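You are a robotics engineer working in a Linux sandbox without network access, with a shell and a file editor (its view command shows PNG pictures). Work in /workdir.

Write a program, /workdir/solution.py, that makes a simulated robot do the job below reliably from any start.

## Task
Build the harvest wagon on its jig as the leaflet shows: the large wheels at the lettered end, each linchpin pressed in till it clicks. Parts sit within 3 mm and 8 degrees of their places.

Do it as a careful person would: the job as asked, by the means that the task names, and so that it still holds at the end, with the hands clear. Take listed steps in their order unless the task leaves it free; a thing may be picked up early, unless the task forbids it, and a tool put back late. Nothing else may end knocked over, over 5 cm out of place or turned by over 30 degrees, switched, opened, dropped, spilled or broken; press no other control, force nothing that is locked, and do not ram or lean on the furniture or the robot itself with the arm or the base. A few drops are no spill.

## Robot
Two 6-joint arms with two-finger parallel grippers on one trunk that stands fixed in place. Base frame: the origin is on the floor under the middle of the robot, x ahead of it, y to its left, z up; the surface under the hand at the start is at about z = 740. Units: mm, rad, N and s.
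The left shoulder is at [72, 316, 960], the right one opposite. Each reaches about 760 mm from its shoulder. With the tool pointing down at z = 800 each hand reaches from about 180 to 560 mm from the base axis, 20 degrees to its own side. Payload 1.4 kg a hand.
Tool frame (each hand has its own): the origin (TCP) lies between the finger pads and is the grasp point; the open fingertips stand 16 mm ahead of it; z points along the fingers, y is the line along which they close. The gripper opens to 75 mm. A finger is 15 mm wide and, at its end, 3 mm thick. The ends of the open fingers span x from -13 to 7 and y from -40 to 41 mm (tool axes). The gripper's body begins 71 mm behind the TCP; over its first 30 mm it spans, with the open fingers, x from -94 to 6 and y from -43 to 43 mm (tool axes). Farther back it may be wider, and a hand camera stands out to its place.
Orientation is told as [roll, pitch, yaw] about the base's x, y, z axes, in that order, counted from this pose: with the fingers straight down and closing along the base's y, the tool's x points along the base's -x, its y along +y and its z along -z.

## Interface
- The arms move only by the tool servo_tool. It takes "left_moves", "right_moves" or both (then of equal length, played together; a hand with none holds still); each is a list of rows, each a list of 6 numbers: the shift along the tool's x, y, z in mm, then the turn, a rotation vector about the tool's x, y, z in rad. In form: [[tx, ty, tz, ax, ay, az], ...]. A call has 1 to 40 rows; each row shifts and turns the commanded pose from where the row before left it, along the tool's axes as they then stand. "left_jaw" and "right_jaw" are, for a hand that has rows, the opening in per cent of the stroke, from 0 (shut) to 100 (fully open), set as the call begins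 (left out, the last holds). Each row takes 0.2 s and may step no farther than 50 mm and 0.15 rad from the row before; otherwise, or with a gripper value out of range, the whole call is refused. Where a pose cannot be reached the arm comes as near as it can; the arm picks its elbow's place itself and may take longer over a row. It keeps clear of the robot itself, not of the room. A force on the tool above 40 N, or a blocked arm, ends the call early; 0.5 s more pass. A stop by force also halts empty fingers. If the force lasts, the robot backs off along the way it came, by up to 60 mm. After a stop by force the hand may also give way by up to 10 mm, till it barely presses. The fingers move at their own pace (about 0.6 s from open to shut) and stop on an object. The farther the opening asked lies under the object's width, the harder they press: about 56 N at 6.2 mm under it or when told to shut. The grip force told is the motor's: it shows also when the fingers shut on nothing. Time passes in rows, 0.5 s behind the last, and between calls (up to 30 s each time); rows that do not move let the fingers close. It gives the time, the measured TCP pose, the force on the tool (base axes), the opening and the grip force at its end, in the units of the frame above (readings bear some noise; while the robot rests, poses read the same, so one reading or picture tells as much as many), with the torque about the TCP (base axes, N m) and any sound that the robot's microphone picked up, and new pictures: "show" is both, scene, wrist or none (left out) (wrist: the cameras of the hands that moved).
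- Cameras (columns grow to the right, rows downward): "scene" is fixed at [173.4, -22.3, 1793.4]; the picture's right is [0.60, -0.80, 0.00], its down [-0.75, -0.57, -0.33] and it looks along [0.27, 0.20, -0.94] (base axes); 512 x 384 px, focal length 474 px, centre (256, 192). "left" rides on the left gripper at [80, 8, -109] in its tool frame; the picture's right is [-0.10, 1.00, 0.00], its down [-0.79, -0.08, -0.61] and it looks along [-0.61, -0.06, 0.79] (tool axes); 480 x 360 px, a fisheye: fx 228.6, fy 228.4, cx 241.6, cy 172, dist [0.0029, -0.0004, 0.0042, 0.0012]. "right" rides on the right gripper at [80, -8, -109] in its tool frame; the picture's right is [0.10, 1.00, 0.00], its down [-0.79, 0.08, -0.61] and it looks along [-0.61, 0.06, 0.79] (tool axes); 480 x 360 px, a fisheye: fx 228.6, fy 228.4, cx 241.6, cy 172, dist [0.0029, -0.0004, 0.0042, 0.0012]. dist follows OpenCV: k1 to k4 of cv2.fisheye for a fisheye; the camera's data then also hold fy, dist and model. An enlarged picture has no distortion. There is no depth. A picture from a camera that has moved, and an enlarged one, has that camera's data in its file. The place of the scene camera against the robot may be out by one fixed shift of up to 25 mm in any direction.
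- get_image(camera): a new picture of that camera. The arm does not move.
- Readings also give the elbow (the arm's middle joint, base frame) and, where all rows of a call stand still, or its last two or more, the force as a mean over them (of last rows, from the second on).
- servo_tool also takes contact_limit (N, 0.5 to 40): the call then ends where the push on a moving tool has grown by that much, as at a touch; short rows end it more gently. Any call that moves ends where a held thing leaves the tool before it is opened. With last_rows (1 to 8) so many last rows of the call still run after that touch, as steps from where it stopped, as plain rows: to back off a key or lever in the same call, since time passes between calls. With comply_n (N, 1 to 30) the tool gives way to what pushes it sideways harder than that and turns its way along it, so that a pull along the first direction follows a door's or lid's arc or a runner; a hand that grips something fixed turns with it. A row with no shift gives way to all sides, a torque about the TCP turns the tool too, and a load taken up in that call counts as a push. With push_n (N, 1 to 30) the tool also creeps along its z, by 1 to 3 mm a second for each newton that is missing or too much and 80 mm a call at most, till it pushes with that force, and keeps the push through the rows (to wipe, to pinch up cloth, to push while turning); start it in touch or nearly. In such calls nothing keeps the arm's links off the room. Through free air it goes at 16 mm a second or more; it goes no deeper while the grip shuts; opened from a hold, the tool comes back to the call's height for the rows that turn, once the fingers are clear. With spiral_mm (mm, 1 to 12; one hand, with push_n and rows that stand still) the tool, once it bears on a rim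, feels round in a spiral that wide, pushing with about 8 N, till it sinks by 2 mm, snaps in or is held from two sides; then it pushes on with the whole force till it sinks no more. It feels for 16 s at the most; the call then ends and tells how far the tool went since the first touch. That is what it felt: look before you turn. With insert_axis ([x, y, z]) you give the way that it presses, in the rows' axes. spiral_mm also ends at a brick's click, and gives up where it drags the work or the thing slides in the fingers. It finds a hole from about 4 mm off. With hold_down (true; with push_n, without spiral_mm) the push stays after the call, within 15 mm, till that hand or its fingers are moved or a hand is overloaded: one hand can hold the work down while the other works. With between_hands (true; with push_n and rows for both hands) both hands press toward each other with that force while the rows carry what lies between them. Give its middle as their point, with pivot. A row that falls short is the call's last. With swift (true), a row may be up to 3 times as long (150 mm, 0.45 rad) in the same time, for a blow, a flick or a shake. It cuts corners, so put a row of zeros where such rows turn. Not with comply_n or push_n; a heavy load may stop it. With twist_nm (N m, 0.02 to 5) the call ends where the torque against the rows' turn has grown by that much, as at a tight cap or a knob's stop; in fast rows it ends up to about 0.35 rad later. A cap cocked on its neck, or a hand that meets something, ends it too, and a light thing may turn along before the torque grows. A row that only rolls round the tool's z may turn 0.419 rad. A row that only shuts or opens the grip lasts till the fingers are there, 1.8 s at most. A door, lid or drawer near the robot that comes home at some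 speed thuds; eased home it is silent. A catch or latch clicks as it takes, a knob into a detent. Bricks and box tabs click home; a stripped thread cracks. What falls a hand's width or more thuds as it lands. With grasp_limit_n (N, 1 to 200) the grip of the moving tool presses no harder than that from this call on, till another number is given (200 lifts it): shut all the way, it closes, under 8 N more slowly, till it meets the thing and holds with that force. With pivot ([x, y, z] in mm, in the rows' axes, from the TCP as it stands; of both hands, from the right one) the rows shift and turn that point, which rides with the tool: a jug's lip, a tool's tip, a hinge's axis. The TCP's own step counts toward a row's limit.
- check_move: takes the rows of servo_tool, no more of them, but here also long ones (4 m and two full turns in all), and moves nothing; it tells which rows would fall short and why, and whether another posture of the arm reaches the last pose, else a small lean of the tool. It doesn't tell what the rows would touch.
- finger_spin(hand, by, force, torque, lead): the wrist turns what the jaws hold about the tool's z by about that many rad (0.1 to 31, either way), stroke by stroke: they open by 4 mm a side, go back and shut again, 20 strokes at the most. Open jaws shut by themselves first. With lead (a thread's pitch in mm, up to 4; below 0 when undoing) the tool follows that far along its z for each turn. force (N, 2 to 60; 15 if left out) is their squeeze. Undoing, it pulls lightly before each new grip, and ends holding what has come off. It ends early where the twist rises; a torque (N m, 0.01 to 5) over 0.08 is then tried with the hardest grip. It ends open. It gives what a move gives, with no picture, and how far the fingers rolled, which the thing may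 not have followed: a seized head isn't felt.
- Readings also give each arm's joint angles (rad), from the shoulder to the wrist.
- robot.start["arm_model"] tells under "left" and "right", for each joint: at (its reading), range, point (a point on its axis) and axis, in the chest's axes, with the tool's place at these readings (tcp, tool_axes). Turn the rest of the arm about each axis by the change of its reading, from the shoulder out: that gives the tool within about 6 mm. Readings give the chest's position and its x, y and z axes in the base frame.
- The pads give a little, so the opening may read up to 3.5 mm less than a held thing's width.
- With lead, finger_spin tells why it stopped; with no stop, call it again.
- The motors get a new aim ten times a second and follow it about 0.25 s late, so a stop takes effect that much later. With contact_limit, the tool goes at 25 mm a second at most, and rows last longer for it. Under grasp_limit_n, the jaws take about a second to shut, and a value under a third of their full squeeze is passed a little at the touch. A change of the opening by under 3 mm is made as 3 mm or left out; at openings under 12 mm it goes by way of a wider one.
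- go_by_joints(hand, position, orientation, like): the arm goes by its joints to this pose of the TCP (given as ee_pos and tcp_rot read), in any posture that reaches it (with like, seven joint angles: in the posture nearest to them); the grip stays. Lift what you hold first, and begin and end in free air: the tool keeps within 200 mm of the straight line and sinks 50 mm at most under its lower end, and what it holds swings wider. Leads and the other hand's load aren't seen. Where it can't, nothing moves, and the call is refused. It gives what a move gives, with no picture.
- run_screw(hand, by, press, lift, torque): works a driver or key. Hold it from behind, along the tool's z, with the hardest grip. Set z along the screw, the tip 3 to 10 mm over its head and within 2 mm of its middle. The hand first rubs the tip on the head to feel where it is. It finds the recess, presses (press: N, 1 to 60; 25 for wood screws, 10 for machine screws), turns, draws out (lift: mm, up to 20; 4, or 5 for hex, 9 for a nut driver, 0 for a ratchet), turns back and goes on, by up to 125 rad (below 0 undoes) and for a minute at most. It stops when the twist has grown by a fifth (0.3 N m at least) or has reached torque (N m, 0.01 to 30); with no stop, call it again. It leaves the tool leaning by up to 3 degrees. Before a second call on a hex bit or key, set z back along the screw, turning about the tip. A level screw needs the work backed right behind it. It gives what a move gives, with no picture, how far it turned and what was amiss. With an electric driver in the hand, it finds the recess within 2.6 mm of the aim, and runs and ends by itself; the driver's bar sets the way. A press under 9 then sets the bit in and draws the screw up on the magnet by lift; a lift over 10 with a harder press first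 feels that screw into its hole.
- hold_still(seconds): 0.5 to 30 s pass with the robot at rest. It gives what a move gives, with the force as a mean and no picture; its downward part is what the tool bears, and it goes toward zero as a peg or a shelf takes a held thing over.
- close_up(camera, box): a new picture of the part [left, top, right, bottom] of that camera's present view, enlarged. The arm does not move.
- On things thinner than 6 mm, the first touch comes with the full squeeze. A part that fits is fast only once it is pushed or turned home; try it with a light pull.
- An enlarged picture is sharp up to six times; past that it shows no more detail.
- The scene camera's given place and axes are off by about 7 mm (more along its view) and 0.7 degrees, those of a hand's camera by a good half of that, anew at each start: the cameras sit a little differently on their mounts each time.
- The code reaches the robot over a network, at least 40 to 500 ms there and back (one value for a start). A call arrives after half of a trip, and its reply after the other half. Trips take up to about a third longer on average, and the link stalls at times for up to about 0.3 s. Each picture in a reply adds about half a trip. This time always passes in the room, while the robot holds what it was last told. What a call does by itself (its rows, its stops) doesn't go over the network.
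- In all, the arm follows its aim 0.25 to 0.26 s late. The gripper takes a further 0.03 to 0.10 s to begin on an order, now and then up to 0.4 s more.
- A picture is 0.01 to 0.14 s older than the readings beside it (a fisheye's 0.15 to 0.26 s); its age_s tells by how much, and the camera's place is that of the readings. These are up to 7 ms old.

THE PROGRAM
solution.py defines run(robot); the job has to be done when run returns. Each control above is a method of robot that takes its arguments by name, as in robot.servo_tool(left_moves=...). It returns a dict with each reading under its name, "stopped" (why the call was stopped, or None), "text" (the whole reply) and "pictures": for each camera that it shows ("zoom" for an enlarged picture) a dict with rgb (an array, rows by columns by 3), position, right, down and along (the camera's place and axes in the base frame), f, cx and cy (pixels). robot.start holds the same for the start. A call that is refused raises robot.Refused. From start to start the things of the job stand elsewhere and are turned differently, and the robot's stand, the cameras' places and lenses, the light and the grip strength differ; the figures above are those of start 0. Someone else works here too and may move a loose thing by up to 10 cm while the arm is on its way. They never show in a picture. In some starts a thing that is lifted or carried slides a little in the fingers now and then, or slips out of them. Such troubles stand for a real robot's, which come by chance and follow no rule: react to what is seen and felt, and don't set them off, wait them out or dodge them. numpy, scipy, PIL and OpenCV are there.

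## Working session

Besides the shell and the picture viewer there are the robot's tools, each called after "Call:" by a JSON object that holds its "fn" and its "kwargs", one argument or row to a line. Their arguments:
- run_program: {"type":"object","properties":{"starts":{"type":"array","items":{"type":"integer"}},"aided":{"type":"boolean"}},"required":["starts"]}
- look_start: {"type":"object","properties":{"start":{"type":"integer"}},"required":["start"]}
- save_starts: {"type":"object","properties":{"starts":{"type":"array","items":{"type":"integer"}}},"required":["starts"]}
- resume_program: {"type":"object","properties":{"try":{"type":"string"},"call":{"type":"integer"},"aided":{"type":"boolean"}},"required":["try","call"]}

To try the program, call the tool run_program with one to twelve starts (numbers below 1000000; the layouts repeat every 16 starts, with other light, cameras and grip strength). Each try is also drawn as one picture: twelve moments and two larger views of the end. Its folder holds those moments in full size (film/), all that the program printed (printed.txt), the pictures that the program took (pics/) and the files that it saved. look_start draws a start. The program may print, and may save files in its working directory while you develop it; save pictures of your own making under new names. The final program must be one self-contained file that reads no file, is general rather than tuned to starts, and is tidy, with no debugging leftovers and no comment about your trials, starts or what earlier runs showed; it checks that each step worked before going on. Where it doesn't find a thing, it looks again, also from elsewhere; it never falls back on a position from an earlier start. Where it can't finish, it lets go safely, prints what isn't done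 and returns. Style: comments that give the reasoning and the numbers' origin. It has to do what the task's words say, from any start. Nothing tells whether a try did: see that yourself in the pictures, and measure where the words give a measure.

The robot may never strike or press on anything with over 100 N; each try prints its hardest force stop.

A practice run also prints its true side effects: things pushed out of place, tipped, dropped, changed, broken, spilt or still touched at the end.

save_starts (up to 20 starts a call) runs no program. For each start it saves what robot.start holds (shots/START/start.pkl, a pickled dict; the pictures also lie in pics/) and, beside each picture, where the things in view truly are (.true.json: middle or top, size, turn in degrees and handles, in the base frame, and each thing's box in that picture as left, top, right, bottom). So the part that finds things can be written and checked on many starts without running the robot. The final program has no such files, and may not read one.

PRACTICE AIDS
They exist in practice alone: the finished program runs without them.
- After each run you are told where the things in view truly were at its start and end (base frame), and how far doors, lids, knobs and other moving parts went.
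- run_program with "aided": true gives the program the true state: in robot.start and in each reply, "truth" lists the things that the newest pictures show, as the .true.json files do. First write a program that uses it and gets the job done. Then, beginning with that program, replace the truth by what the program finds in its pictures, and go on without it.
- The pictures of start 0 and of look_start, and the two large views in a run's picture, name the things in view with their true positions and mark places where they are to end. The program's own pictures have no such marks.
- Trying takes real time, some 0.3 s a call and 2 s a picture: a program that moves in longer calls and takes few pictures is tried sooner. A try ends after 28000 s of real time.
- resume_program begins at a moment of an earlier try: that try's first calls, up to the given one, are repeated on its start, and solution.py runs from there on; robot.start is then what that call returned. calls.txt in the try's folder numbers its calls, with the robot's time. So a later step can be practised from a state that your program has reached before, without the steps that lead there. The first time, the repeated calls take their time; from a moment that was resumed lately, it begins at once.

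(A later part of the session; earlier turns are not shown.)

```bash
cd /workdir/src; cat cell.py parts.py
```

```text
# ---------------------------------------------------------------------------------------- what is on the table

NEEDED = {RACK: 2, BLOCK: 1, LARGE: 2, SMALL: 2, SIDE: 2, PUMPKIN: 1, PIN: 4}
RESTING = np.array([8, 8, 1.5, 0.02, 0.02, 0.15])   # how far a thing that rests on something may be off its guess
CABINET = Shape([box((-100, 160), (-600, 600), (0, 960))])   # what the arms stand on


class Thing:
    def __init__(self, kind, T):
        self.kind, self.pose, self.mounted = kind, T, False

    @property
    def body(self):
        return self.kind.shape, self.pose

    @property
    def centre(self):
        return apply(self.pose, self.kind.shape.centre)


class TopView:
    """A picture laid flat on the plane `height` above the table and sorted by colour, against the table's green."""
    CELL = 2.5
    GRID = np.stack(np.meshgrid(np.arange(160, 1000, CELL), np.arange(-650, 750, CELL), indexing='ij'), -1)

    def __init__(self, picture, height):
        points = np.insert(self.GRID, 2, TABLE + height, 2)
        pixels = picture.project(points.reshape(-1, 3)).reshape(self.GRID.shape)
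        seen = picture.inside(pixels)
        F = features(picture.sample(pixels))
        green = seen & (F[..., 2] / 0.9 - F[..., 1] / 1.8 > 0.1) & (F[..., 1] < 0.05)
        light, warm, yellow = np.moveaxis(F - (np.median(F[green], 0) if green.any() else features(RGB[0])), -1, 0)
        # The bounds lie between the materials' values in features().
        self.table = seen & (np.abs(warm) < 0.13) & (light > -0.3)
        self.red = seen & (warm > 1.1) & (yellow < 0.1)
        self.orange = seen & (warm > 0.9) & (yellow > 0.3)
        self.wood = seen & (warm > 0.25) & (warm < 1.0) & (yellow > -0.03) & (light > -0.2)
        self.white = seen & (warm > 0.1) & (warm < 0.5) & (yellow < 0) & (light > 0.05)
        # Black things are told from shadows by being darker than all round them, within a wheel's width.
        around = cv2.morphologyEx(light, cv2.MORPH_CLOSE, np.ones((9, 9), np.uint8))
        self.black = seen & (around - light > 0.16) & (light < -0.12) & (warm < 0.8)

    def blobs(self, mask, least, most):
        """The points of each patch of that area (mm²), the largest first."""
        _, labels, stats, _ = cv2.connectedComponentsWithStats(mask.astype(np.uint8))
        area = stats[:, cv2.CC_STAT_AREA] * self.CELL ** 2
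        return [self.GRID[labels == i] for i in np.argsort(-area) if i and least < area[i] < most]

    def slabs(self, mask, size, most):
        """Poses on the table of the oblongs of this size that the mask fills best and the table borders."""
        image = mask.astype(np.float32) - self.table
        k = np.arange(-48, 49) * self.CELL
        offsets = np.stack(np.meshgrid(k, k, indexing='ij'), -1)
        scores, yaws = [], np.arange(0, 180, 6)
        for yaw in yaws:
            outside = (np.abs(offsets @ turn(Z, yaw)[:2, :2]) - np.array(size) / 2).max(-1)
            inner, border = outside < 0, (outside > 2) & (outside < 12)
            scores.append(cv2.filter2D(image, -1, (inner / inner.sum() - border / border.sum()).astype(np.float32)))
        best, score, found = np.argmax(scores, 0), np.max(scores, 0), []
        while len(found) < most and score.max() > 0.8:   # of a possible 2
            i = np.unravel_index(score.argmax(), score.shape)
            found.append(shift((*self.GRID[i], TABLE)) @ turn(Z, yaws[best[i]]))
            score[np.linalg.norm(self.GRID - self.GRID[i], axis=-1) < 70] = 0
        return found


class Cell:
    """The wagon, the things round it and the two hands, in a world frame that the wagon fixes."""

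    def __init__(self, robot):
        self.robot, self.things, self.sightings = robot, [], []
        self.base = np.eye(4)   # the robot's base frame in the world
        self.wagon, self.leaflet, self.clicks = None, [], 0
        self.hands = [Hand(self, 'left'), Hand(self, 'right')]

    def read(self, reply):
        self.clicks += 'heard: snap' in reply['text']
        for hand in self.hands:
            hand.read(reply)
            hand.carry()

    def other(self, hand):
        return self.hands[hand is self.hands[0]]

    def all_of(self, kind):
        return [thing for thing in self.things if thing.kind is kind]

    def missing(self):
        return [kind for kind, number in NEEDED.items() if len(self.all_of(kind)) < number]

    def bodies(self, *without):
        return ([thing.body for thing in self.things if thing not in without]
                + [(WAGON, self.wagon)] * (self.wagon is not None and WAGON not in without))

    def scenery(self, *without):
        """All that may hide an edge or lie behind it."""
        return self.bodies(*without) + [body for hand in self.hands if hand not in without for body in hand.bodies()] + self.leaflet

    def surroundings(self):
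        """What the arms keep away from, besides the job's own things.

        The table ends about 370 mm left of the wagon and a wall follows. To the right of the job's things lies
        other work: it is low near the robot, and a leaflet stands farther back. Fingertips may brush the table.
        """
        y = self.wagon[1, 3]
        right = min([y - 330] + [thing.centre[1] - 60 for thing in self.things]) - 90
        room_ = Shape([box((0, 1500), (-1500, 1500), (0, TABLE - 2)), box((-500, 1500), (y + 480, 1500), (0, 2000)),
                       box((180, 1500), (-1500, right), (0, TABLE + 90)), box((560, 1500), (-1500, right), (0, 1100))])
        return [(room_, np.eye(4)), (CABINET, self.base)] + self.leaflet

    # ---- calibration

    def sight_wagon(self, pictures, spread, search):
        """Fits the wagon to pictures of one camera and corrects that camera's pose in them. None if it isn't seen."""
        centre = apply(self.wagon, 50 * Z)
        fit = Fit(pictures, [(WAGON, self.wagon)], self.scenery(WAGON), centre, spread, search=search,
                  rounds=(8, 6, 4, 3, 1.5) if search > 10 else (4, 2.5, 1.5))
        if fit.agreement < 0.55 or fit.count < 50:
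            return None
        for picture in pictures:
            picture.camera = inv(fit.motion) @ picture.camera
        return fit

    def calibrate(self):
        """Least squares for the base's pose and the arms' errors, from all the camera poses that the wagon gave."""
        centre = apply(self.wagon, 50 * Z)
        usual = np.r_[np.zeros(6), USUAL_ERRORS, USUAL_ERRORS]
        spread = np.r_[30, 30, 8, 0.004, 0.008, 0.06, ERROR_SPREAD, ERROR_SPREAD]
        # Backlash and bending that the model lacks leave about 0.8 mm and 0.2 degrees.
        slack = np.diag([0.8 ** 2] * 3 + [0.0035 ** 2] * 3)
        for _ in range(3):
            x = np.concatenate([twist_of(self.base, centre)] + [hand.errors for hand in self.hands])
            normal, pull = np.diag(spread ** -2), (usual - x) / spread ** 2
            for hand, q, camera, covariance in self.sightings:
                T, arm = hand.tool_at(q), hand.jacobian(q + hand.bend(q), apply(inv(self.base), centre))
                tilt = np.c_[np.cross(T[:3, :3].T, centre - apply(T, PINCH * Z)), T[:3, :3].T].T
                own = np.c_[arm, arm * hand.levers(q), tilt]
                J = np.hstack([np.eye(6)] + [own * (hand is other) for other in self.hands])
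                weighted = J.T @ np.linalg.inv(covariance + slack)
                normal += weighted @ J
                pull += weighted @ twist_of(camera @ inv(T @ hand.mount), centre)
            x += np.linalg.solve(normal, pull)
            self.base = motion(x[:6], centre)
            for hand, errors in zip(self.hands, np.split(x[6:], 2)):
                hand.errors = errors

    # ---- finding things

    def find_wagon(self, picture):
        view = TopView(picture, BED_TOP)
        best = None
        for slab, yaw in itertools.product(view.slabs(view.red, (190, 90), 2), (0, 180)):
            T = slab @ turn(Z, yaw)
            fit = Fit([picture], [(WAGON, T)], self.scenery(), T[:3, 3], (20, 20, 20, 0.04, 0.04, 0.1), search=20)
            if fit.agreement > 0.5 and fit.count > (best[0] if best else 50):
                best = fit.count, fit.motion @ T
        if best:
            T = best[1]
            self.wagon = shift((*T[:2, 3], TABLE)) @ turn(Z, np.degrees(np.arctan2(T[1, 0], T[0, 0])))

    def best_of(self, kind, guesses, pictures, search, without=()):
        """The guess that fits best after fitting, with its fit; None if no guess is borne out."""
        others, picture, ranked = self.scenery(*without), pictures[-1], []
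        for T in guesses:
            scale = picture.scale(T[:3, 3])
            line = Outline(picture, (kind.shape, T), others, np.clip(kind.shape.radius * scale / 10, 1.5, 6))
            if len(line.points) > 8:
                ranked.append((line.best_shift(max(search * scale, 2))[1] if len(guesses) > 3 else 1, len(ranked), T))
        best = None
        for _, _, T in sorted(ranked, reverse=True)[:3]:
            spread = RESTING * (1, 1, 1, 1, 1, 2 if len(guesses) > 3 else 1)
            fit = Fit(pictures, [(kind.shape, T)], others, apply(T, kind.shape.centre), spread, search=search,
                      rounds=(6, 4, 3, 1.5))
            if fit.agreement > 0.55 and fit.count >= 15 and (not best or fit.agreement > best[1].agreement):
                best = fit.motion @ T, fit
        return best

    def adopt(self, kind, guesses, pictures, search):
        """Adds a thing of this kind if one is missing and the pictures show one near a guess."""
        found = kind in self.missing() and self.best_of(kind, guesses, pictures, search)
        if found:
            thing = Thing(kind, found[0])
            apart = [length(thing.centre - known.centre) for known in self.all_of(kind)]
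            if self.near_job(thing.centre) and min(apart, default=np.inf) > 9 + 0.5 * kind.shape.radius:
                self.things.append(thing)
                return thing

    def survey(self, eye, wide):
        """Seeks whatever is missing. Colours suggest the places; a model's fit to an enlargement decides."""
        origin = wide.camera[:3, 3]
        if {RACK, BLOCK} & set(self.missing()):
            view = TopView(wide, 16)
            for kind, size in ((RACK, (200, 100)), (BLOCK, (170, 40))):
                for T in view.slabs(view.wood | view.white if kind is RACK else view.wood, size, NEEDED[kind] + 2):
                    self.adopt(kind, [T], [wide], 10)
        for rack in self.all_of(RACK):
            self.fill_rack(rack, eye)
        if PUMPKIN in self.missing():
            view = TopView(wide, 21)
            for blob in view.blobs(view.orange, 1000, 6000):
                T = shift((*blob.mean(0), TABLE))
                self.adopt(PUMPKIN, [T @ turn(Z, a) for a in (0, 15, 30)], [eye.zoom(T[:3, 3] + 25 * Z, 130)], 10)
        if PIN in self.missing():
            view = TopView(wide, 6)
            for blob in view.blobs(view.black, 50, 600):
                at = np.r_[blob.mean(0), TABLE + 5.5]
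                behind = cast(self.scenery(*self.all_of(BLOCK)), origin, unit(at - origin)[None])[1][0]
                if PIN in self.missing() and behind == MATERIAL['table'] and self.near_job(at):
                    guesses = [shift(at) @ turn(Z, yaw) @ turn(Y, -90) @ shift(-7.5 * Z) for yaw in range(0, 360, 30)]
                    guesses += [T for block in self.all_of(BLOCK) for T in block.pose @ BLOCK_HOLES
                                if length(np.cross(apply(T, 7.5 * Z) - origin, unit(at - origin))) < 12]
                    self.adopt(PIN, guesses, [eye.zoom(at, 60)], 6)

    def near_job(self, point):
        """The kit is laid out round the wagon; dark spots elsewhere belong to the floor, the robot or other work."""
        x, y, _ = point - self.wagon[:3, 3]
        return -250 < x < 300 and -480 < y < 380

    def fill_rack(self, rack, eye):
        """Looks for wheels and a stake side in a rack, whichever way round it stands."""
        if {LARGE, SMALL, SIDE} & set(self.missing()) and eye.sees(rack.centre):
            inside = [thing.kind for thing in self.things if length(thing.centre - rack.centre) < 90]
            absent = [kind for kind in (SIDE, LARGE, SMALL) if kind not in inside and kind in self.missing()]
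            pictures = [eye.zoom(rack.centre + 20 * Z, 270)] if absent else []
            for kind in absent:
                self.adopt(kind, [rack.pose @ turn(Z, yaw) @ rack_places(mirror)[kind]
                                  for yaw in (0, 180) for mirror in (1, -1)], pictures, 3)

    def find_leaflet(self, picture):
        """The white patch beyond the wagon's tongue. It leans back by about 30 degrees, so a prism on that patch,
        leaning by 20, holds it."""
        view = TopView(picture, 0)
        x, y = np.moveaxis(view.GRID - self.wagon[:2, 3], -1, 0)
        for blob in view.blobs(view.white & (x > 155) & (x < 420) & (np.abs(y) < 330), 5000, np.inf)[:1]:
            corners = blob[ConvexHull(blob).vertices]
            prism = Solid([(x + 0.35 * z, y, TABLE + z) for x, y in corners for z in (0, 300)])
            self.leaflet = [(Shape([prism]), np.eye(4))]


# --------------------------------------------------------------------------------------------------- the parts
# All sizes were measured in enlarged pictures of the kit and of the gripper.

BED_TOP, AXLE_RADIUS, AXLE_END, PIN_HOLE = 68.0, 4.5, 85.7, 76.5
AXLES = {'large wheel': (-62.0, 36.0), 'small wheel': (62.0, 30.0)}  # x and z; the lettered end is at -x
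BOLSTER, HUB = 44.8, 12.0                                            # half their lengths along the axle
WHEEL_HOME = 57.5                                                    # the middle of the hub's play on the axle
SOCKETS = (30.0, 37.0)
KEEL = 27.0                                                          # half the width on which it rests, loose
ON_AXLE = turn(X, -90)                                               # lays z along the wagon's y


def wagon_shape():
    """The origin is on the table under the peg; x points to the headboard."""
    solids = [box((-95, 95), (-45, 45), (54, BED_TOP), 'red'), box((87, 95), (-45, 45), (67, 108), 'red'),
              lathe([(67, 4), (81.3, 4), (82.5, 2.8)], 'wood', sides=16),
              box((-52, 52), (-35.5, 35.5), (0, 42), 'wood', 0), box((-12, 12), (-52, 52), (0, 4)),     # jig
              box((-53, 53), (-KEEL, KEEL), (40, 54), 'wood', 0),
              box((90, 149), (-5, 5), (36, 44)), box((141, 149), (-20, 20), (36, 44)),                  # tongue
              box((-95.1, -94), (-38, 38), (55.5, 66.5))]                                               # letters
    t = np.linspace(0, 2 * np.pi, 16, endpoint=False)
    for (x, z), s in itertools.product(AXLES.values(), (1, -1)):
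        solids.append(lathe([(s * 40, AXLE_RADIUS), (s * (AXLE_END - 1), AXLE_RADIUS), (s * AXLE_END, 3.5)], 'wood',
                            place=shift((x, 0, z)) @ ON_AXLE, sides=24))
        rim = np.c_[1.8 * np.cos(t), s * PIN_HOLE + 1.8 * np.sin(t), np.sqrt(4.56 ** 2 - (1.8 * np.cos(t)) ** 2)]
        solids.append(Solid(np.vstack([rim, rim * (1, 1, 0)]) + (x, 0, z), 'bore', 3))
    solids += [box((x - 7, x + 7), (-BOLSTER, BOLSTER), (z - 8, 63), 'wood', 0.5) for x, z in AXLES.values()]
    solids += [box((x - 4.3, x + 4.3), (y - 4.3, y + 4.3), (67, BED_TOP + 0.02), 'socket')
               for x, y in itertools.product(*((-v, v) for v in SOCKETS))]
    return Shape(solids)


WAGON = wagon_shape()

# The gripper, a little larger than life. A finger is a wedge, given by sections: z, x from, x to, thickness.
WEDGE = [(16, -3.8, 7, 2.3), (4, -14, 7.3, 4.4), (-22, -37, 7.5, 11.5), (-66, -76, 8, 28)]
FINGERS = {s: Shape([Solid([(x, s * y, z) for z, x0, x1, thick in pair for x in (x0, x1) for y in (0, thick)])
                     for pair in zip(WEDGE, WEDGE[1:])]) for s in (1, -1)}
PALM = Shape([box((-94, 7), (-44, 44), (-101, -68)),
              lathe([(-175, 33), (-100, 33)], place=shift(-44 * X), sides=10),                  # motor
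              box((-20, 70), (-16, 16), (-135, -105)),                                          # camera's stalk
              Solid(apply(pose(rot(-0.66 * Y), (80, 0, -109)), box((-16, 16), (-25, 25), (-30, 3)).corners))])
PALM_CORNERS = np.vstack([PALM[0].corners, PALM[3].corners])
# The last 12 mm of each finger as its own camera sees them; they tell where that camera sits.
TIPS = {s: Shape([Solid([(x, s * y, z) for x, z, thick in ((5.5, 16, 1.7), (-3.6, 16, 2), (6.5, 15, 2), (7, 3, 4.6),
                                                          (-14.8, 3, 4.2)) for y in (0, thick)], 'black'),
                  box((-16, 8), (-s, 6 * s), (-20, 3.5))] + FINGERS[s][1:]) for s in (1, -1)}
TIP = np.array([1.5, 0, 16])   # the middle of the shut fingers' ends
PINCH = 10.0  # things are held this far ahead of the TCP, where the pads reach 6 mm beyond them on all sides


def as_balls(shape, spacings, radii):
    return np.vstack([np.insert(solid.skin(spacing), 3, radius, 1)
                      for solid, spacing, radius in zip(shape, spacings, radii)])


# Only the fingertips are steered by eye, so the parts farther back get a wider berth.
FINGER_BALLS = {s: as_balls(FINGERS[s], (3, 5, 9), (0, 0.7, 2)) for s in (1, -1)}
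PALM_BALLS = as_balls(PALM, (13, 25, 20, 10), (3, 6, 4, 2))


def gripper(T, opening, fingers=FINGERS):
    return [(fingers[s], T @ shift(s * opening / 2 * Y)) for s in (1, -1)] + [(PALM, T)]


def gripper_balls(opening):
    return np.vstack([FINGER_BALLS[s] + (0, s * opening / 2, 0, 0) for s in (1, -1)] + [PALM_BALLS])


class Grasp:
    """A tool pose in a part's frame: the spot `pad` (x, z) of the pads closes on `point`, where it is `width` wide."""

    def __init__(self, point, attitude, width, cost, pad=(0, PINCH)):
        self.point, self.width, self.cost = np.array(point, float), width, cost
        self.tool = shift(point) @ attitude @ shift((-pad[0], 0, -pad[1]))
        # The openings for coming in and for letting go; below 12 mm the fingers would first swing wider.
        self.opening, self.release = max(width + 7, 12.5), max(width + 4, 12.5)


class Kind:
    """A sort of thing: its shape, the turns that leave it alike, and the ways to hold it."""

    def __init__(self, name, solids, grasps=(), spins=1, flip=None):
        self.name, self.shape, self.round = name, Shape(solids), spins > 2
        self.balls = as_balls(solids, [max(3, self.shape.radius / 8)] * len(solids), [0] * len(solids))
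        alike = [turn(Z, 360 * i / spins) for i in range(spins)]
        self.alike = np.array(alike + ([T @ flip for T in alike] if flip is not None else []))
        self.grasps = [g for g in grasps if gap(carried(g.tool, gripper_balls(g.opening)), [(self.shape, np.eye(4))]) > 1.5]

    def nose(self, T, way):
        """The point of its axis that leads when the thing goes that way from this pose."""
        ahead = np.sign(way @ T[:3, 2])
        return Z * ahead * (self.balls[:, 2] * ahead).max()


def from_above(lean, roll=0):
    """The tool's attitude when it closes along y and comes down z, leaning about y and rolled about x (degrees)."""
    return turn(X, roll) @ turn(Y, lean) @ pose(DOWN)


def wheel_kind(name, R):
    """The axis is z. Held across its tread it can go all the way home; by its faces it can be reached from afar."""
    solids = [lathe([(-4.4, R - 0.6), (-3.8, R), (3.8, R), (4.4, R - 0.6)], 'black', sides=40),
              lathe([(-4.43, R - 1.85), (4.43, R - 1.85)], 'white', sides=40),
              lathe([(-4.46, R - 6), (4.46, R - 6)], sides=20),                                 # web and spokes
              lathe([(-HUB, 9), (HUB, 9)], 'white', sides=24)]
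    grasps = [Grasp(0 * X, from_above(90 + a), 2 * R, abs(a) / 60 + (z - 10) / 10, (0, z))
              for a in range(-90, 91, 15) for z in (10, 12.5)]
    grasps += [Grasp((R - 5) * X, turn(X, 90) @ from_above(90 + a), 8.8, 1 + abs(a) / 60, (0, 11)) for a in range(-60, 61, 15)]
    return Kind(name, solids, grasps, 48, turn(X, 180))


def pin_kind():
    """The origin is under the head. The shaft serves to lend it to the other hand."""
    solids = [lathe([(0, 3.7), (1.8, 5.5), (12, 5.5), (15, 3.5)], 'black', sides=24),
              lathe([(-13, 0.6), (-11, 1.6), (0.5, 1.6)], 'steel', sides=12)]
    grasps = [Grasp(z * Z, from_above(a), width, cost + abs(a) / 150, (1.5, 13))
              for z, width, cost, leans in ((7.5, 11, 0, range(-135, 136, 15)), (11, 11, 0.2, range(-135, 136, 15)),
                                            (-9, 3.2, 0, range(60, 301, 15))) for a in (np.array(leans) + 180) % 360 - 180]
    # End to end it can be taken from right beside something, but only to be laid down elsewhere.
    grasps += [Grasp(1 * Z, turn(X, s * 90) @ from_above(90), 28, 2, (3, 13)) for s in (1, -1)]
    return Kind('linchpin', solids, grasps, 48)


def pumpkin_kind():
    """Eight lobes, whose grooves are 8 per cent deep, and a stem."""
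    profile = [(0, 15.7), (5.3, 23), (15, 26.1), (25, 26.1), (34.7, 23), (40, 15.7)]
    t = np.radians(np.linspace(-22.5, 22.5, 7))
    arc = np.c_[np.cos(t), np.sin(t), 0 * t] * (0.92 + 0.08 * np.cos(4 * t))[:, None]
    lobe = np.vstack([np.vstack([r * arc, 0 * Z]) + z * Z for z, r in profile])
    solids = [Solid(apply(turn(Z, a), lobe), 'orange') for a in range(0, 360, 45)]
    solids.append(lathe([(39.8, 4), (52, 2.8)], 'stem', sides=12))
    grasps = [Grasp((20 + abs(roll) / 10) * Z, from_above(a, roll), 52.5, abs(a) / 90 + abs(roll) / 20, (0, 8 + abs(roll) / 10))
              for a in range(-120, 121, 12) for roll in (0, -15, 15, -30, 30)]
    return Kind('pumpkin', solids, grasps, 48)


def side_kind():
    """The origin is midway between the stakes' feet; x runs along the rails."""
    solids = [box((-77.8, 77.8), (-4.35, 4.35), z, 'white') for z in ((13.4, 25.4), (37.7, 50))]
    solids += [box((x - 4, x + 4), (-3.9, 3.9), (0, 53), 'wood') for x in (-SOCKETS[0], SOCKETS[0])]
    grasps = [Grasp((x, 0, 43.5), from_above(a), 8.7, abs(a) / 90 + abs(x) / 25)
              for x in (0, -15, 15, -45, 45) for a in range(-60, 61, 10)]
    # Lying flat, it is taken across both rails.
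    grasps += [Grasp((x, 0, 31.7), turn(X, s * 90) @ from_above(a), 36.6, 1 + abs(a) / 90, (0, 13))
               for x in (0, -55, 55) for s in (1, -1) for a in (0, -30, 30)]
    return Kind('stake side', solids, grasps, 2)


LARGE, SMALL = wheel_kind('large wheel', 27.9), wheel_kind('small wheel', 21.9)
PIN, PUMPKIN, SIDE = pin_kind(), pumpkin_kind(), side_kind()
RACK = Kind('rack', [box((-100, 100), (-50, 50), (0, 16), 'wood')])
BLOCK = Kind('pin block', [box((-85, 85), (-20, 20), (0, 16), 'wood')])
BLOCK_HOLES = [shift((x, 0, 16)) for x in (-63, -21, 21, 63)]


def rack_places(mirror):
    """Where a rack holds its parts. The two racks are mirror images."""
    return {LARGE: shift((-58, -30 * mirror, 34.5)) @ ON_AXLE, SMALL: shift((52, -30 * mirror, 28.5)) @ ON_AXLE,
            SIDE: shift((0, 30 * mirror, 3))}
```

```bash
cd /workdir; cat src/vis.py; cat lay.py t3.py t3.sh t17.py e_job.py devtail.py build.py
```

```text
# ------------------------------------------------------------------------------------------------ solid models

# The materials' colours in white light, as the cameras show them. No edge is sought beside 'unknown'.
COLOURS = dict(table=(150, 170, 145), red=(195, 62, 58), wood=(232, 195, 142), black=(56, 54, 58),
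               white=(232, 226, 210), steel=(185, 185, 182), orange=(235, 125, 30), stem=(70, 42, 30),
               socket=(60, 16, 15), bore=(85, 55, 28), unknown=(150, 170, 145))
MATERIAL = {name: i for i, name in enumerate(COLOURS)}
RGB = np.array(list(COLOURS.values()), np.float32)
FAR = 30.0  # gaps wider than this are all the same to the planner


class Solid:
    """A convex lump: its planes serve for hiding and for distances, its edges for matching."""

    def __init__(self, points, material='unknown', weight=1.0):
        hull = ConvexHull(points)
        eq = hull.equations
        self.material, self.weight = MATERIAL[material], weight * (material != 'unknown')
        self.planes = eq[np.unique(np.round(eq, 4), axis=0, return_index=True)[1]]
        self.triangles, self.corners = hull.points[hull.simplices], hull.points[hull.vertices]
        self.centre = self.corners.mean(0)
        self.radius = np.linalg.norm(self.corners - self.centre, axis=1).max()
        face, k = np.nonzero(hull.neighbors > np.arange(len(eq))[:, None])
        n1, n2 = eq[face, :3], eq[hull.neighbors[face, k], :3]
        bend = (n1 * n2).sum(1)
        real = bend < 0.99999
        self.a, self.b = (hull.points[hull.simplices[face, (k + i) % 3]][real] for i in (1, 2))
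        self.n1, self.n2, self.crease = n1[real], n2[real], bend[real] < 0.8

    def skin(self, spacing):
        """Points all over the surface, about `spacing` apart, the corners among them."""
        points = [self.corners]
        for a, b, c in self.triangles:
            n = int(max(length(b - a), length(c - a), length(c - b)) / spacing * 1.5) + 1
            i, j = np.triu_indices(n + 1)
            points.append(a + np.outer(i, b - a) / n + np.outer(n - j, c - a) / n)
        points = np.vstack(points)
        return points[np.unique(np.round(points / spacing), axis=0, return_index=True)[1]]


class Shape(list):
    """Solids that move as one, with a ball round them all. A body is a (shape, pose) pair."""

    def __init__(self, solids):
        super().__init__(solids)
        corners = np.vstack([s.corners for s in solids])
        self.centre = (corners.min(0) + corners.max(0)) / 2
        self.radius = np.linalg.norm(corners - self.centre, axis=1).max()


def box(x, y, z, *look):
    return Solid(list(itertools.product(x, y, z)), *look)


def lathe(profile, *look, place=np.eye(4), sides=32):
    """A turned shape about z from (height, radius) pairs; the polygon straddles the circle."""
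    t = (np.arange(sides) + 0.5) * 2 * np.pi / sides
    ring = np.c_[np.cos(t), np.sin(t), 0 * t] * 2 / (1 + np.cos(np.pi / sides))
    return Solid(apply(place, np.vstack([ring * r + Z * h for h, r in profile])), *look)


def gap(balls, bodies):
    """The least distance between balls (rows of x, y, z, radius) and bodies; below zero they overlap."""
    least = FAR
    for shape, T in bodies:
        offset = balls[:, :3] - apply(T, shape.centre)
        near = balls[np.einsum('ij,ij->i', offset, offset) < (shape.radius + max(least, 0) + balls[:, 3]) ** 2]
        if not len(near):
            continue
        points = apply(inv(T), near[:, :3])
        for solid in shape:
            offset = points - solid.centre
            i = np.einsum('ij,ij->i', offset, offset) < (solid.radius + max(least, 0) + near[:, 3]) ** 2
            if i.any():
                outside = (points[i] @ solid.planes[:, :3].T + solid.planes[:, 3]).max(1)
                least = min(least, (outside - near[i, 3]).min())
    return least


def carried(T, balls):
    return np.c_[apply(T, balls[:, :3]), balls[:, 3]]


def cast(bodies, eye, rays, floor=TABLE):
    """Distance, material and upward share of the normal where each ray from `eye` first meets something."""
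    depth = np.where(rays[:, 2] < -1e-3, (floor - eye[2]) / np.minimum(rays[:, 2], -1e-3), 1e5)
    material, up = np.zeros(len(rays), int), np.ones(len(rays))

    def grazing(ball, origin, directions):
        v = ball.centre - origin
        return np.nonzero(v @ v - np.maximum(directions @ v, 0) ** 2 < ball.radius ** 2)[0]

    for shape, T in bodies:
        origin, directions = apply(inv(T), eye), rays @ T[:3, :3]
        if not len(grazing(shape, origin, directions)):
            continue
        for s in shape:
            near = grazing(s, origin, directions)
            if not len(near):
                continue
            slope = directions[near] @ s.planes[:, :3].T
            t = -(s.planes[:, :3] @ origin + s.planes[:, 3]) / np.where(np.abs(slope) < 1e-9, 1e-9, slope)
            entries = np.where(slope < 0, t, -1e9)
            face, entry = entries.argmax(1), entries.max(1)
            hit = (entry < np.where(slope < 0, 1e9, t).min(1)) & (entry > 0) & (entry < depth[near])
            i = near[hit]
            depth[i], material[i], up[i] = entry[hit], s.material, s.planes[face[hit], :3] @ T[2, :3]
    return depth, material, up


# ---------------------------------------------------------------------------------- fitting models to pictures

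def features(rgb):
    """Log brightness and two log colour ratios: exposure and colour cast only shift them."""
    r, g, b = np.moveaxis(np.log(rgb.astype(np.float32) + 14), -1, 0)
    return np.stack([0.17 * (r + g + b), 1.8 * (r - g), 0.9 * (g - b)], -1)


class Picture:
    """One picture with its lens. `told` is the camera's pose as given, `camera` the one believed."""

    def __init__(self, data, camera=None):
        self.colour = np.ascontiguousarray(data['rgb'], np.float32)
        self.size = np.array(self.colour.shape[1::-1])
        self.f = np.array([data['f'], data.get('fy', data['f'])])
        self.c = np.array([data['cx'], data['cy']]) - 0.5   # array indices count from the first pixel's middle
        self.fisheye = data.get('model') == 'fisheye'
        if self.fisheye:
            self.angle = np.linspace(0, 2.0, 400)
            self.bent = self.angle * np.polyval(np.r_[data['dist'][::-1], 1], self.angle ** 2)
        axes = Rotation.from_matrix(np.array([data['right'], data['down'], data['along']]).T).as_matrix()
        self.told = pose(axes, data['position'])
        self.camera = self.told if camera is None else camera

    def project(self, points):
        p = (np.atleast_2d(points) - self.camera[:3, 3]) @ self.camera[:3, :3]
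        if self.fisheye:
            r = np.hypot(p[:, 0], p[:, 1]) + 1e-9
            scale = np.interp(np.arctan2(r, p[:, 2]), self.angle, self.bent) / r
        else:
            scale = 1 / np.maximum(p[:, 2], 1.0)
        return self.c + self.f * p[:, :2] * scale[:, None]

    def rays(self, pixels):
        m = (np.atleast_2d(pixels) - self.c) / self.f
        r = np.hypot(m[:, 0], m[:, 1]) + 1e-9
        t = np.interp(r, self.bent, self.angle) if self.fisheye else np.arctan(r)
        return np.c_[m * (np.sin(t) / r)[:, None], np.cos(t)] @ self.camera[:3, :3].T

    def scale(self, point):
        """Pixels for a millimetre at that point."""
        return self.f[0] / length(point - self.camera[:3, 3])

    def inside(self, pixels, margin=3):
        ok = ((pixels >= margin) & (pixels < self.size - margin)).all(-1)
        if self.fisheye:  # the lens's circle of light fades out at about one focal length from the middle
            ok &= np.linalg.norm(pixels - self.c, axis=-1) < self.f[0]
        return ok

    def sample(self, pixels, image=None):
        pixels = np.asarray(pixels, np.float32)
        return cv2.remap(self.colour if image is None else image, pixels[..., 0], pixels[..., 1], cv2.INTER_LINEAR,
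                         borderMode=cv2.BORDER_REPLICATE)


def likeness(found, expected):
    """0 to 1: how well a colour step in a picture agrees with the expected one, in kind and in size."""
    dot = np.maximum((found * expected).sum(-1), 0)
    size = (expected ** 2).sum(-1)
    return np.tanh(2.2 * dot / size) * dot ** 2 / (size * (found ** 2).sum(-1) + 1e-6)


class Outline:
    """Points on the visible edges of a body, each with the colour step to expect there."""

    def __init__(self, picture, body, others, spacing):
        self.picture = picture
        eye, (shape, T) = picture.camera[:3, 3], body
        origin = apply(inv(T), eye)
        A, B, weight = [], [], []
        for s in shape:
            if s.weight:
                front1, front2 = (((origin - s.a) * n).sum(1) > 0 for n in (s.n1, s.n2))
                use = (front1 != front2) | (front1 & s.crease)
                A.append(apply(T, s.a[use]))
                B.append(apply(T, s.b[use]))
                weight.append(np.full(use.sum(), s.weight))
        A, B, weight = np.vstack(A), np.vstack(B), np.concatenate(weight)
        spans = np.minimum(np.linalg.norm(picture.project(A) - picture.project(B), axis=1), 2000)
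        ends = np.cumsum(spans)
        at = np.arange(spacing / 2, spans.sum() - 1e-6, spacing)
        edge = np.searchsorted(ends, at)
        P = B[edge] + (A - B)[edge] * ((ends[edge] - at) / spans[edge])[:, None]
        uv = picture.project(P)
        ok = picture.inside(uv) & ((P - eye) @ picture.camera[:3, 2] > 10)
        edge, P, uv = edge[ok], P[ok], uv[ok]
        tangent = picture.project(P + 1e-3 * (B - A)[edge]) - uv
        normal = tangent[:, ::-1] * (1, -1) / (np.linalg.norm(tangent, axis=1)[:, None] + 1e-12)
        probes = picture.rays(np.vstack([uv + k * normal for k in (0, -1.2, 1.2, -2.5, 2.5)]))
        depth, material, up = (v.reshape(5, -1) for v in cast([body] + others, eye, probes))
        # The light comes from above, so upright faces are the darker ones.
        shaded = RGB[material[1:3]] * (0.7 + 0.3 * np.maximum(up[1:3], -0.3))[..., None]
        step = np.diff(features(shaded), axis=0)[0]
        size, distance = np.linalg.norm(step, axis=1), np.linalg.norm(P - eye, axis=1)
        ok = (depth[0] > distance - 0.4) & (size > 0.12) & (material != MATERIAL['unknown']).all(0)
        # An edge right beside another one can't be told from it.
        ok &= (depth[1:].min(0) > distance - 25) & (material[1] == material[3]) & (material[2] == material[4])
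        self.points, self.pixels, self.normal, self.step = P[ok], uv[ok], normal[ok], step[ok]
        self.weight = (weight[edge] * np.where(material[1] == material[2], 0.3, 1) * np.minimum(size / 0.4, 1))[ok]

    def best_shift(self, reach):
        """The shift of the whole outline, within `reach` pixels, that agrees best; and how well it does."""
        grain = max(1.0, reach / 12)
        image = self.picture.colour if grain < 1.5 else cv2.GaussianBlur(self.picture.colour, (0, 0), 0.6 * grain)
        k = np.arange(-int(reach / grain), int(reach / grain) + 1) * grain
        shifts = np.stack(np.meshgrid(k, k), -1).reshape(-1, 2)
        i = np.arange(0, len(self.pixels), len(self.pixels) // 150 + 1)
        at, across = self.pixels[i, None] + shifts, self.normal[i, None] * (0.8 + 0.7 * grain)
        found = features(self.picture.sample(at + across, image)) - features(self.picture.sample(at - across, image))
        score = self.weight[i] @ (likeness(found, self.step[i, None]) * self.picture.inside(at))
        best = np.argmax(score * (1 - 0.1 * (shifts ** 2).sum(1) / reach ** 2))
        return shifts[best], score[best] / self.weight[i].sum()

    def match(self, pixels, reach):
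        """Seeks each point's edge along its normal: where it lies (`found`) and how `sure` that is."""
        s = np.arange(-reach - 3, reach + 3.1, 0.5)
        line = pixels[:, None] + s[:, None] * self.normal[:, None]
        along = self.normal[:, None, ::-1] * (1, -1)
        rgb = sum(self.picture.sample(line + k * along) for k in (-1.2, 0, 1.2)) / 3
        F = features(rgb)
        mid = np.arange(6, len(s) - 6)
        like = likeness(F[:, mid + 3] - F[:, mid - 3], self.step[:, None])
        sharp = np.maximum(((F[:, mid + 1] - F[:, mid - 1]) * self.step[:, None]).sum(-1), 0)
        sharp /= sharp.max(1, initial=1e-6)[:, None]
        best = np.argmax(like * (0.6 + 0.4 * sharp) * (1 - 0.35 * (s[mid] / (reach + 0.5)) ** 2), 1)
        rows = np.arange(len(pixels))
        # Ratios lean toward the darker side, so the edge itself is placed by the plain colours.
        window = rgb[rows[:, None], mid[best][:, None] + np.arange(-6, 7)]
        slope = ((window[:, 2:] - window[:, :-2]) * (window[:, 10] - window[:, 2])[:, None]).sum(-1)
        slope = np.maximum(slope[:, 1:-1] - 0.4 * np.maximum(slope[:, 2:9].max(1), 0)[:, None], 0) + 1e-9
        place = s[mid[best]] + 0.5 * (slope @ np.arange(-4, 5)) / slope.sum(1)
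        self.found = pixels + place[:, None] * self.normal
        self.sure = like[rows, best] * self.picture.inside(pixels)


class Fit:
    """Shifts and turns bodies as one, about `centre`, till their edges lie on those in the pictures.

    spread: how far off they may be, three shifts and three turns along `axes`, or an earlier fit's covariance.
    search: how far to look for them (mm). Gives `motion`, its `covariance`, the `agreement` (the share of the outline that was found) and `count`
    (how many points of it).
    """

    def __init__(self, pictures, bodies, others, centre, spread, axes=np.eye(3), search=0.0, rounds=(5, 3, 1.5)):
        self.motion, self.agreement, self.count, self.expected = np.eye(4), 0.0, 0, 0
        basis = np.linalg.cholesky(spread) if np.ndim(spread) == 2 else np.kron(np.eye(2), axes) * spread
        self.covariance = basis @ basis.T
        radius = max(shape.radius for shape, _ in bodies)
        x = np.zeros(6)
        for n, reach in enumerate(rounds):
            now = [(shape, self.motion @ T) for shape, T in bodies]
            lines = [Outline(p, body, now[:i] + now[i + 1:] + others, np.clip(radius * p.scale(centre) / 12, 1.5, 4))
                     for p in pictures for i, body in enumerate(now)]
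            self.lines = lines = [line for line in lines if len(line.points) >= 5]
            if not lines:
                return
            for line in lines:
                far = search * line.picture.scale(centre) if n == 0 else 0
                line.match(line.pixels + (line.best_shift(far)[0] if far > 2 else 0), reach)
                line.home = apply(inv(self.motion), line.points)
                line.unit = max(1.0, 0.28 * line.picture.scale(centre))   # the models are good to about 0.3 mm

            def misses(x):
                M = motion(basis @ x, centre)
                return np.concatenate([((line.picture.project(apply(M, line.home)) - line.found) * line.normal).sum(1)
                                       / line.unit for line in lines])

            weight, sure = (np.concatenate([getattr(line, k) for line in lines]) for k in ('weight', 'sure'))
            r = misses(x)
            for soft in (max(4 * reach, np.abs(r).mean() * 2), reach, 0.5 * reach, max(0.25 * reach, 0.5)):
                J = np.array([misses(x + d) - r for d in 1e-3 * np.eye(6)]).T * 1e3
                # Neighbouring points err alike, so each counts as if it were good to 1.5 px only.
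                w = weight * sure * (sure > 0.15) / (1 + (r / soft) ** 2) ** 2 / 1.5 ** 2
                normal = J.T @ (J * w[:, None]) + np.eye(6)
                x -= np.linalg.solve(normal, J.T @ (w * r) + x)
                r = misses(x)
            self.motion = motion(basis @ x, centre)
        good = (np.abs(r) < 1.2) & (sure > 0.25)
        self.agreement, self.count, self.expected = weight @ good / weight.sum(), int(good.sum()), len(good)
        self.covariance = basis @ np.linalg.inv(normal) @ basis.T
from dev import *
if not os.path.exists('/workdir/v/preps.pkl'):
    pickle.dump({s%16:[d for t,d in runlog(23 if s in (17,18,19,23,29,30,31) else 24,s)['snaps'] if t=='prep'][0] for s in range(16,32)},open('/workdir/v/preps.pkl','wb'))
PREPS=pickle.load(open('/workdir/v/preps.pkl','rb'))
def layout(n):
    c=restore({'snaps':[('prep',PREPS[n%16])]},-1,n)
    for h in c.hands: setq(h,parking(h)); h.opening=75
    return c
def setq(h,T): h.q=h.joints_for(T); h.carry()
def bname(c,b):
    for t in c.things:
        if t.kind.shape is b[0] and np.allclose(t.pose,b[1]): return t.kind.name
    if b[0] is WAGON: return 'wagon'
    if b[0] is CABINET: return 'cabinet'
    if c.leaflet and b[0] is c.leaflet[0][0]: return 'leaflet'
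    return 'room' if len(b[0])==4 and b[0].radius>900 else 'arm'
def why(c,space,poses,opening):
    way=poses[:1]
    for T in poses[1:]: way+=between(way[-1],T,14,.2)
    h=space.hand; nf=2*len(FINGER_BALLS[1])
    for n,T in enumerate(way):
        q=h.joints_for(T)
        if room(q)<=.02: return f'joint{np.argmin(np.minimum(q-LOWEST,HIGHEST-q))+1}@{min(n,1)}'
        B=h.balls(q,opening)
        for b in space.bodies+space.other:
            for nm,part in (('finger',B[:nf]),('palm',B[nf:-11]),('link',B[-11:])):
                if gap(part,[b])<=2:
                    k=[i for i,s in enumerate(b[0]) if gap(part,[(Shape([s]),b[1])])<=2]
                    return f'{nm}-{bname(c,b)}{k[:1]}@{min(n,1)}'
    return None
_layout=layout
def layout(n):
    """the perceived layout with its known faults mended"""
    c=_layout(n); n%=16; w=c.wagon[:3,3]
    if n in (2,4,6,11,13):
        rack=max(c.all_of(RACK),key=lambda t:t.centre[1]); big=max(c.all_of(LARGE),key=lambda t:t.centre[1]); sm=max(c.all_of(SMALL),key=lambda t:t.centre[1])
        sm.pose=min((rack.pose@turn(Z,y)@rack_places(m)[SMALL] for y in (0,180) for m in (1,-1) if length((rack.pose@turn(Z,y)@rack_places(m)[LARGE])[:3,3]-big.centre)<15),key=lambda T:0)
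    for k,bad,(x,y,yaw) in ((8,(388,263),(410-530,290-270,90)),(9,(596,-137),(366-480,261-70,-129))):
        if n==k: min(c.all_of(PIN),key=lambda t:length(apply(inv(c.base),t.centre)[:2]-bad)).pose=c.wagon@shift((x,y,5.5))@turn(Z,yaw)@turn(Y,90)@shift(-1*Z)
    if n==11: c.leaflet=[(Shape([Solid([(w[0]+x+.35*z,w[1]+y,740+z) for x in (250,470) for y in (-240,260) for z in (0,300)])]),np.eye(4))]
    return c
def lean_of(T): return round(np.degrees(np.arccos(np.clip(-T[2,2],-1,1))))
def rehearse(c,only=None):
    out=[]
    for k,pl in enumerate(places(c.wagon)):
        free=[t for t in c.all_of(pl.kind) if not t.mounted]; th=min(free,key=lambda t:length(t.centre-pl.pose[:3,3]))
        s=''.join(w[0] for w in pl.name.split())+':'; t0=time.time()
        try:
          for rep in range(2 if only is None or k in only else 0):
            P,(_,h,g,tool,op)=c.choose(pl); th=P.thing; T=th.pose@tool; setq(h,T); h.opening=g.width; h.hold(th,g,tool); s+=f'{h.side[0].upper()}{lean_of(T)}w{g.width:.0f}'+'n'*(op<g.opening)
            for left in range(PASSES,-1,-1):
                T=P.placing(h,inv(h.grip),h.grasp.release,1)[1]
                if T is not None: break
                m=next(filter(None,(P.meeting(h,h.grasp,h.grip,n) for n in range(1,left+1))),None)
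                if not m: break
                G,g,tool=m; setq(h,G); o=c.other(h); setq(o,th.pose@tool); o.opening=g.width; o.hold(th,g,tool); h.held=None; s+=f'>({lean_of(G)},{lean_of(o.tool)})'; setq(h,parking(h)); h=o
            if T is not None:
                s+=f'={lean_of(T)}'+(f'h{lean_of(P.holding)}p{lean_of(pl.pose@P.pressing[1])}' if P.holder else ''); break
            setq(h,P.resting(h)); h.held=None; s+=f' DOWN{(th.centre-c.wagon[:3,3]).round()} '; setq(h,parking(h))
        except Trouble as e: s+='FAIL '+str(e)[:30]
        for h in c.hands: h.held=None; setq(h,parking(h))
        th.pose=pl.pose; th.mounted=True; t=time.time()-t0
        if only is None or k in only: out.append(s+(f'[{t:.0f}s]' if t>15 else ''))
    return ' '.join(out)
from lay import *
for n in map(int,sys.argv[1:]):
    t0=time.time(); print(n,rehearse(layout(n),eval(os.environ.get('ONLY','None'))),round(time.time()-t0),flush=True)
(python3 t3.py 0 1 2 3 4 5 6 7 > v/o1.txt 2>&1 &  python3 t3.py 8 9 10 11 12 13 14 15 > v/o2.txt 2>&1; wait); cat v/o1.txt v/o2.txt
from lay import *
from collections import Counter
for n,k in [eval(a) for a in sys.argv[1:]]:
    c=layout(n); PL=places(c.wagon); place=PL[k]
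    for pl in PL[:k]:
        th=min((t for t in c.all_of(pl.kind) if not t.mounted),key=lambda t:length(t.centre-pl.pose[:3,3])); th.pose=pl.pose; th.mounted=True
    holder,placer=c.hands[::-1] if place.on_left else c.hands
    poses=np.concatenate([shift(spot) @ attitudes(50) @ shift(-TIP) for spot in place.counter])
    apart = [np.linalg.norm((apply(poses, s.centre) - place.pose[:3, 3])[:, :2], axis=1) for s in PALM]
    pin = apply(place.short_of(place.pose, place.depth + 6), PIN.balls[:, :3])
    cost = strain(holder, poses) - np.minimum(np.min(apart, 0), 170) / 70
    C=Counter(); S=Space(holder,parking(placer)); rows=[]
    P=Plan.__new__(Plan); P.place=place; P.grasps=PIN.grasps; P.tools=PIN.alike[:, None] @ np.array([g.tool for g in PIN.grasps]); P.own=np.array([g.cost for g in PIN.grasps])
    for i in cheapest(cost,3000):
        T,cam=poses[i],poses[i]@holder.mount
        f=(give(holder,T)<STIFF_ENOUGH, unit(pin[0]-cam[:3,3])@cam[:3,2]>.7, in_sight(cam,pin,gripper(T,0),0)>.9, S.allows([shift(10*Z)@T,lifted(T)],0,5))
        C[tuple(map(int,f))]+=1
        if f[0] and f[3] and len(rows)<10: rows.append((lean_of(T),round(give(holder,T),1),round(np.min(apart,0)[i]),tuple(map(int,f)),P.press_grasp(Space(placer,T,None,10)) is not None))
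    print(n,k,dict(C)); print(*rows,sep='\n')
    sp=Space(placer,parking(holder)); poses=place.pose@P.tools; cost=strain(placer,poses)+P.own+3*(1+poses[...,2,2])
    print(Counter((round(give(placer,poses[i])),why(c,sp,[poses[i],backed(shift(8*Z)@poses[i])],18)) for i in cheapest(cost,150)))
STEPS=range(11)
def main(job):
    job.prepare()
    for t in job.things: say(t.kind.name,apply(inv(job.base),t.centre))
    say('missing',[k.name for k in job.missing()], os.getcwd())
    snap(job,'prep')
    PL=places(job.wagon)
    for k in (STEPS(job) if callable(STEPS) else STEPS):
        say('=====',PL[k].name); job.fit_part(PL[k]); snap(job,k)
def run(robot): dev_run(robot,main)


# ================================================================= development only
import pickle, time, traceback, os, sys
np.set_printoptions(precision=2, suppress=True, linewidth=170)
DEV = dict(n=0, log=[], fits=0, t0=time.time(), clock=0, quiet=False)
DEVF = open('dev.txt', 'w') if __name__ != 'dev' else sys.stdout
def say(*a):
    print(f"[{DEV['n']} {DEV['clock']:.0f}s]", *a, file=DEVF, flush=True)
class Rec:
    def __init__(s, robot):
        s.r = robot; s.start = robot.start; s.Refused = robot.Refused
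    def __getattr__(s, n):
        f = getattr(s.r, n)
        def g(**k):
            DEV['n'] += 1
            try:
                o = f(**k)
            except s.Refused as e:
                DEV['log'].append((n, k, str(e))); raise
            small = dict(o); small['pictures'] = {c: {a: b for a, b in p.items() if a != 'rgb'} for c, p in o.get('pictures', {}).items()}
            DEV['log'].append((n, k, small)); DEV['clock'] = o.get('clock', DEV['clock'])
            odd = [l for l in o.get('text', '').split('\n') if not l.startswith(('clock', 'left_', 'right_', 'chest', 'left joints', 'right joints'))]
            if n == 'servo_tool' and (odd or o.get('stopped')): say('TEXT', odd, o.get('stopped'))
            for c, p in o.get('pictures', {}).items(): p['call'] = DEV['n']
            return o
        return g
_pinit = Picture.__init__
def _pi(self, data, camera=None):
    _pinit(self, data, camera); self.call = data.get('call', 0); DEV.setdefault('pics', {})[self.call] = self
Picture.__init__ = _pi
_finit = Fit.__init__
def _name(shape):
    for k, v in globals().items():
        if v is shape or (isinstance(v, Kind) and v.shape is shape): return k
    return 'TIPS'
def _fi(self, pictures, bodies, others, centre, *a, **k):
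    _finit(self, pictures, bodies, others, centre, *a, **k)
    tw = twist_of(self.motion, centre); who = sys._getframe(1).f_code.co_name
    sd = np.sqrt(np.diag(self.covariance))
    if who not in ('best_of', 'find_wagon', 'review') or DEV.get('all'):
        say(f'  fit {_name(bodies[0][0])} {who} pics {[p.call for p in pictures]} agree {self.agreement:.2f} n {self.count}/{self.expected} move', tw[:3], np.degrees(tw[3:]), 'sd', sd[:3])
    for line in getattr(self, 'lines', []):
        if hasattr(line, 'home'):
            DEV.setdefault('marks', []).append((line.picture.call, _name(bodies[0][0]), who, self.agreement,
                line.picture.project(apply(self.motion, line.home)).astype(np.float32), line.found.astype(np.float32), line.normal.astype(np.float16), line.sure.astype(np.float16)))
Fit.__init__ = _fi
def dump(job):
    return dict(wagon=job.wagon, base=job.base, scene=getattr(job, 'scene_camera', None), leaflet=[b[0][0].corners for b in job.leaflet],
        things=[(t.kind.name, t.pose, t.mounted) for t in job.things], call=DEV['n'],
        hands=[dict(errors=h.errors, seat=h.seat, trim=h.trim, q=h.q, aim=h.aim, lead=h.lead, opening=h.opening, grip=h.grip,
                    held=job.things.index(h.held) if h.held else None, grasp=h.held.kind.grasps.index(h.grasp) if h.held else None) for h in job.hands])
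def snap(job, tag):
    DEV.setdefault('snaps', []).append((tag, dump(job)))
def dev_run(robot, main):
    job = Job(Rec(robot))
    try:
        main(job)
    except Exception:
        say(traceback.format_exc()); print('CRASH', traceback.format_exc().split('\n')[-2])
    snap(job, 'end')
    say('real', round(time.time() - DEV['t0']), 'cpu', round(time.process_time()), 'pictures', sum(len(l[2]['pictures']) for l in DEV['log'] if isinstance(l[2], dict)))
    DEV["cams"] = {k: p.camera for k, p in DEV.get("pics", {}).items()}
    pickle.dump({k: DEV.get(k) for k in ('log', 'marks', 'snaps', 'cams')}, open('log.pkl', 'wb'))
import sys,os,re
src=''.join(open(f'/workdir/src/{f}.py').read() for f in 'kin vis parts hand cell plan job'.split())
if len(sys.argv)>1:
    src+=open('/workdir/devtail.py').read()+open(sys.argv[1]).read()
    for a in sys.argv[2:]: src+='\n'+a+'\n'
else:
    src=''.join(l for l in src.splitlines(True) if not l.rstrip().endswith('#D'))
compile(src,'solution.py','exec')
open('/workdir/solution.py','w').write(src); print(src.count('\n'),'lines')
```

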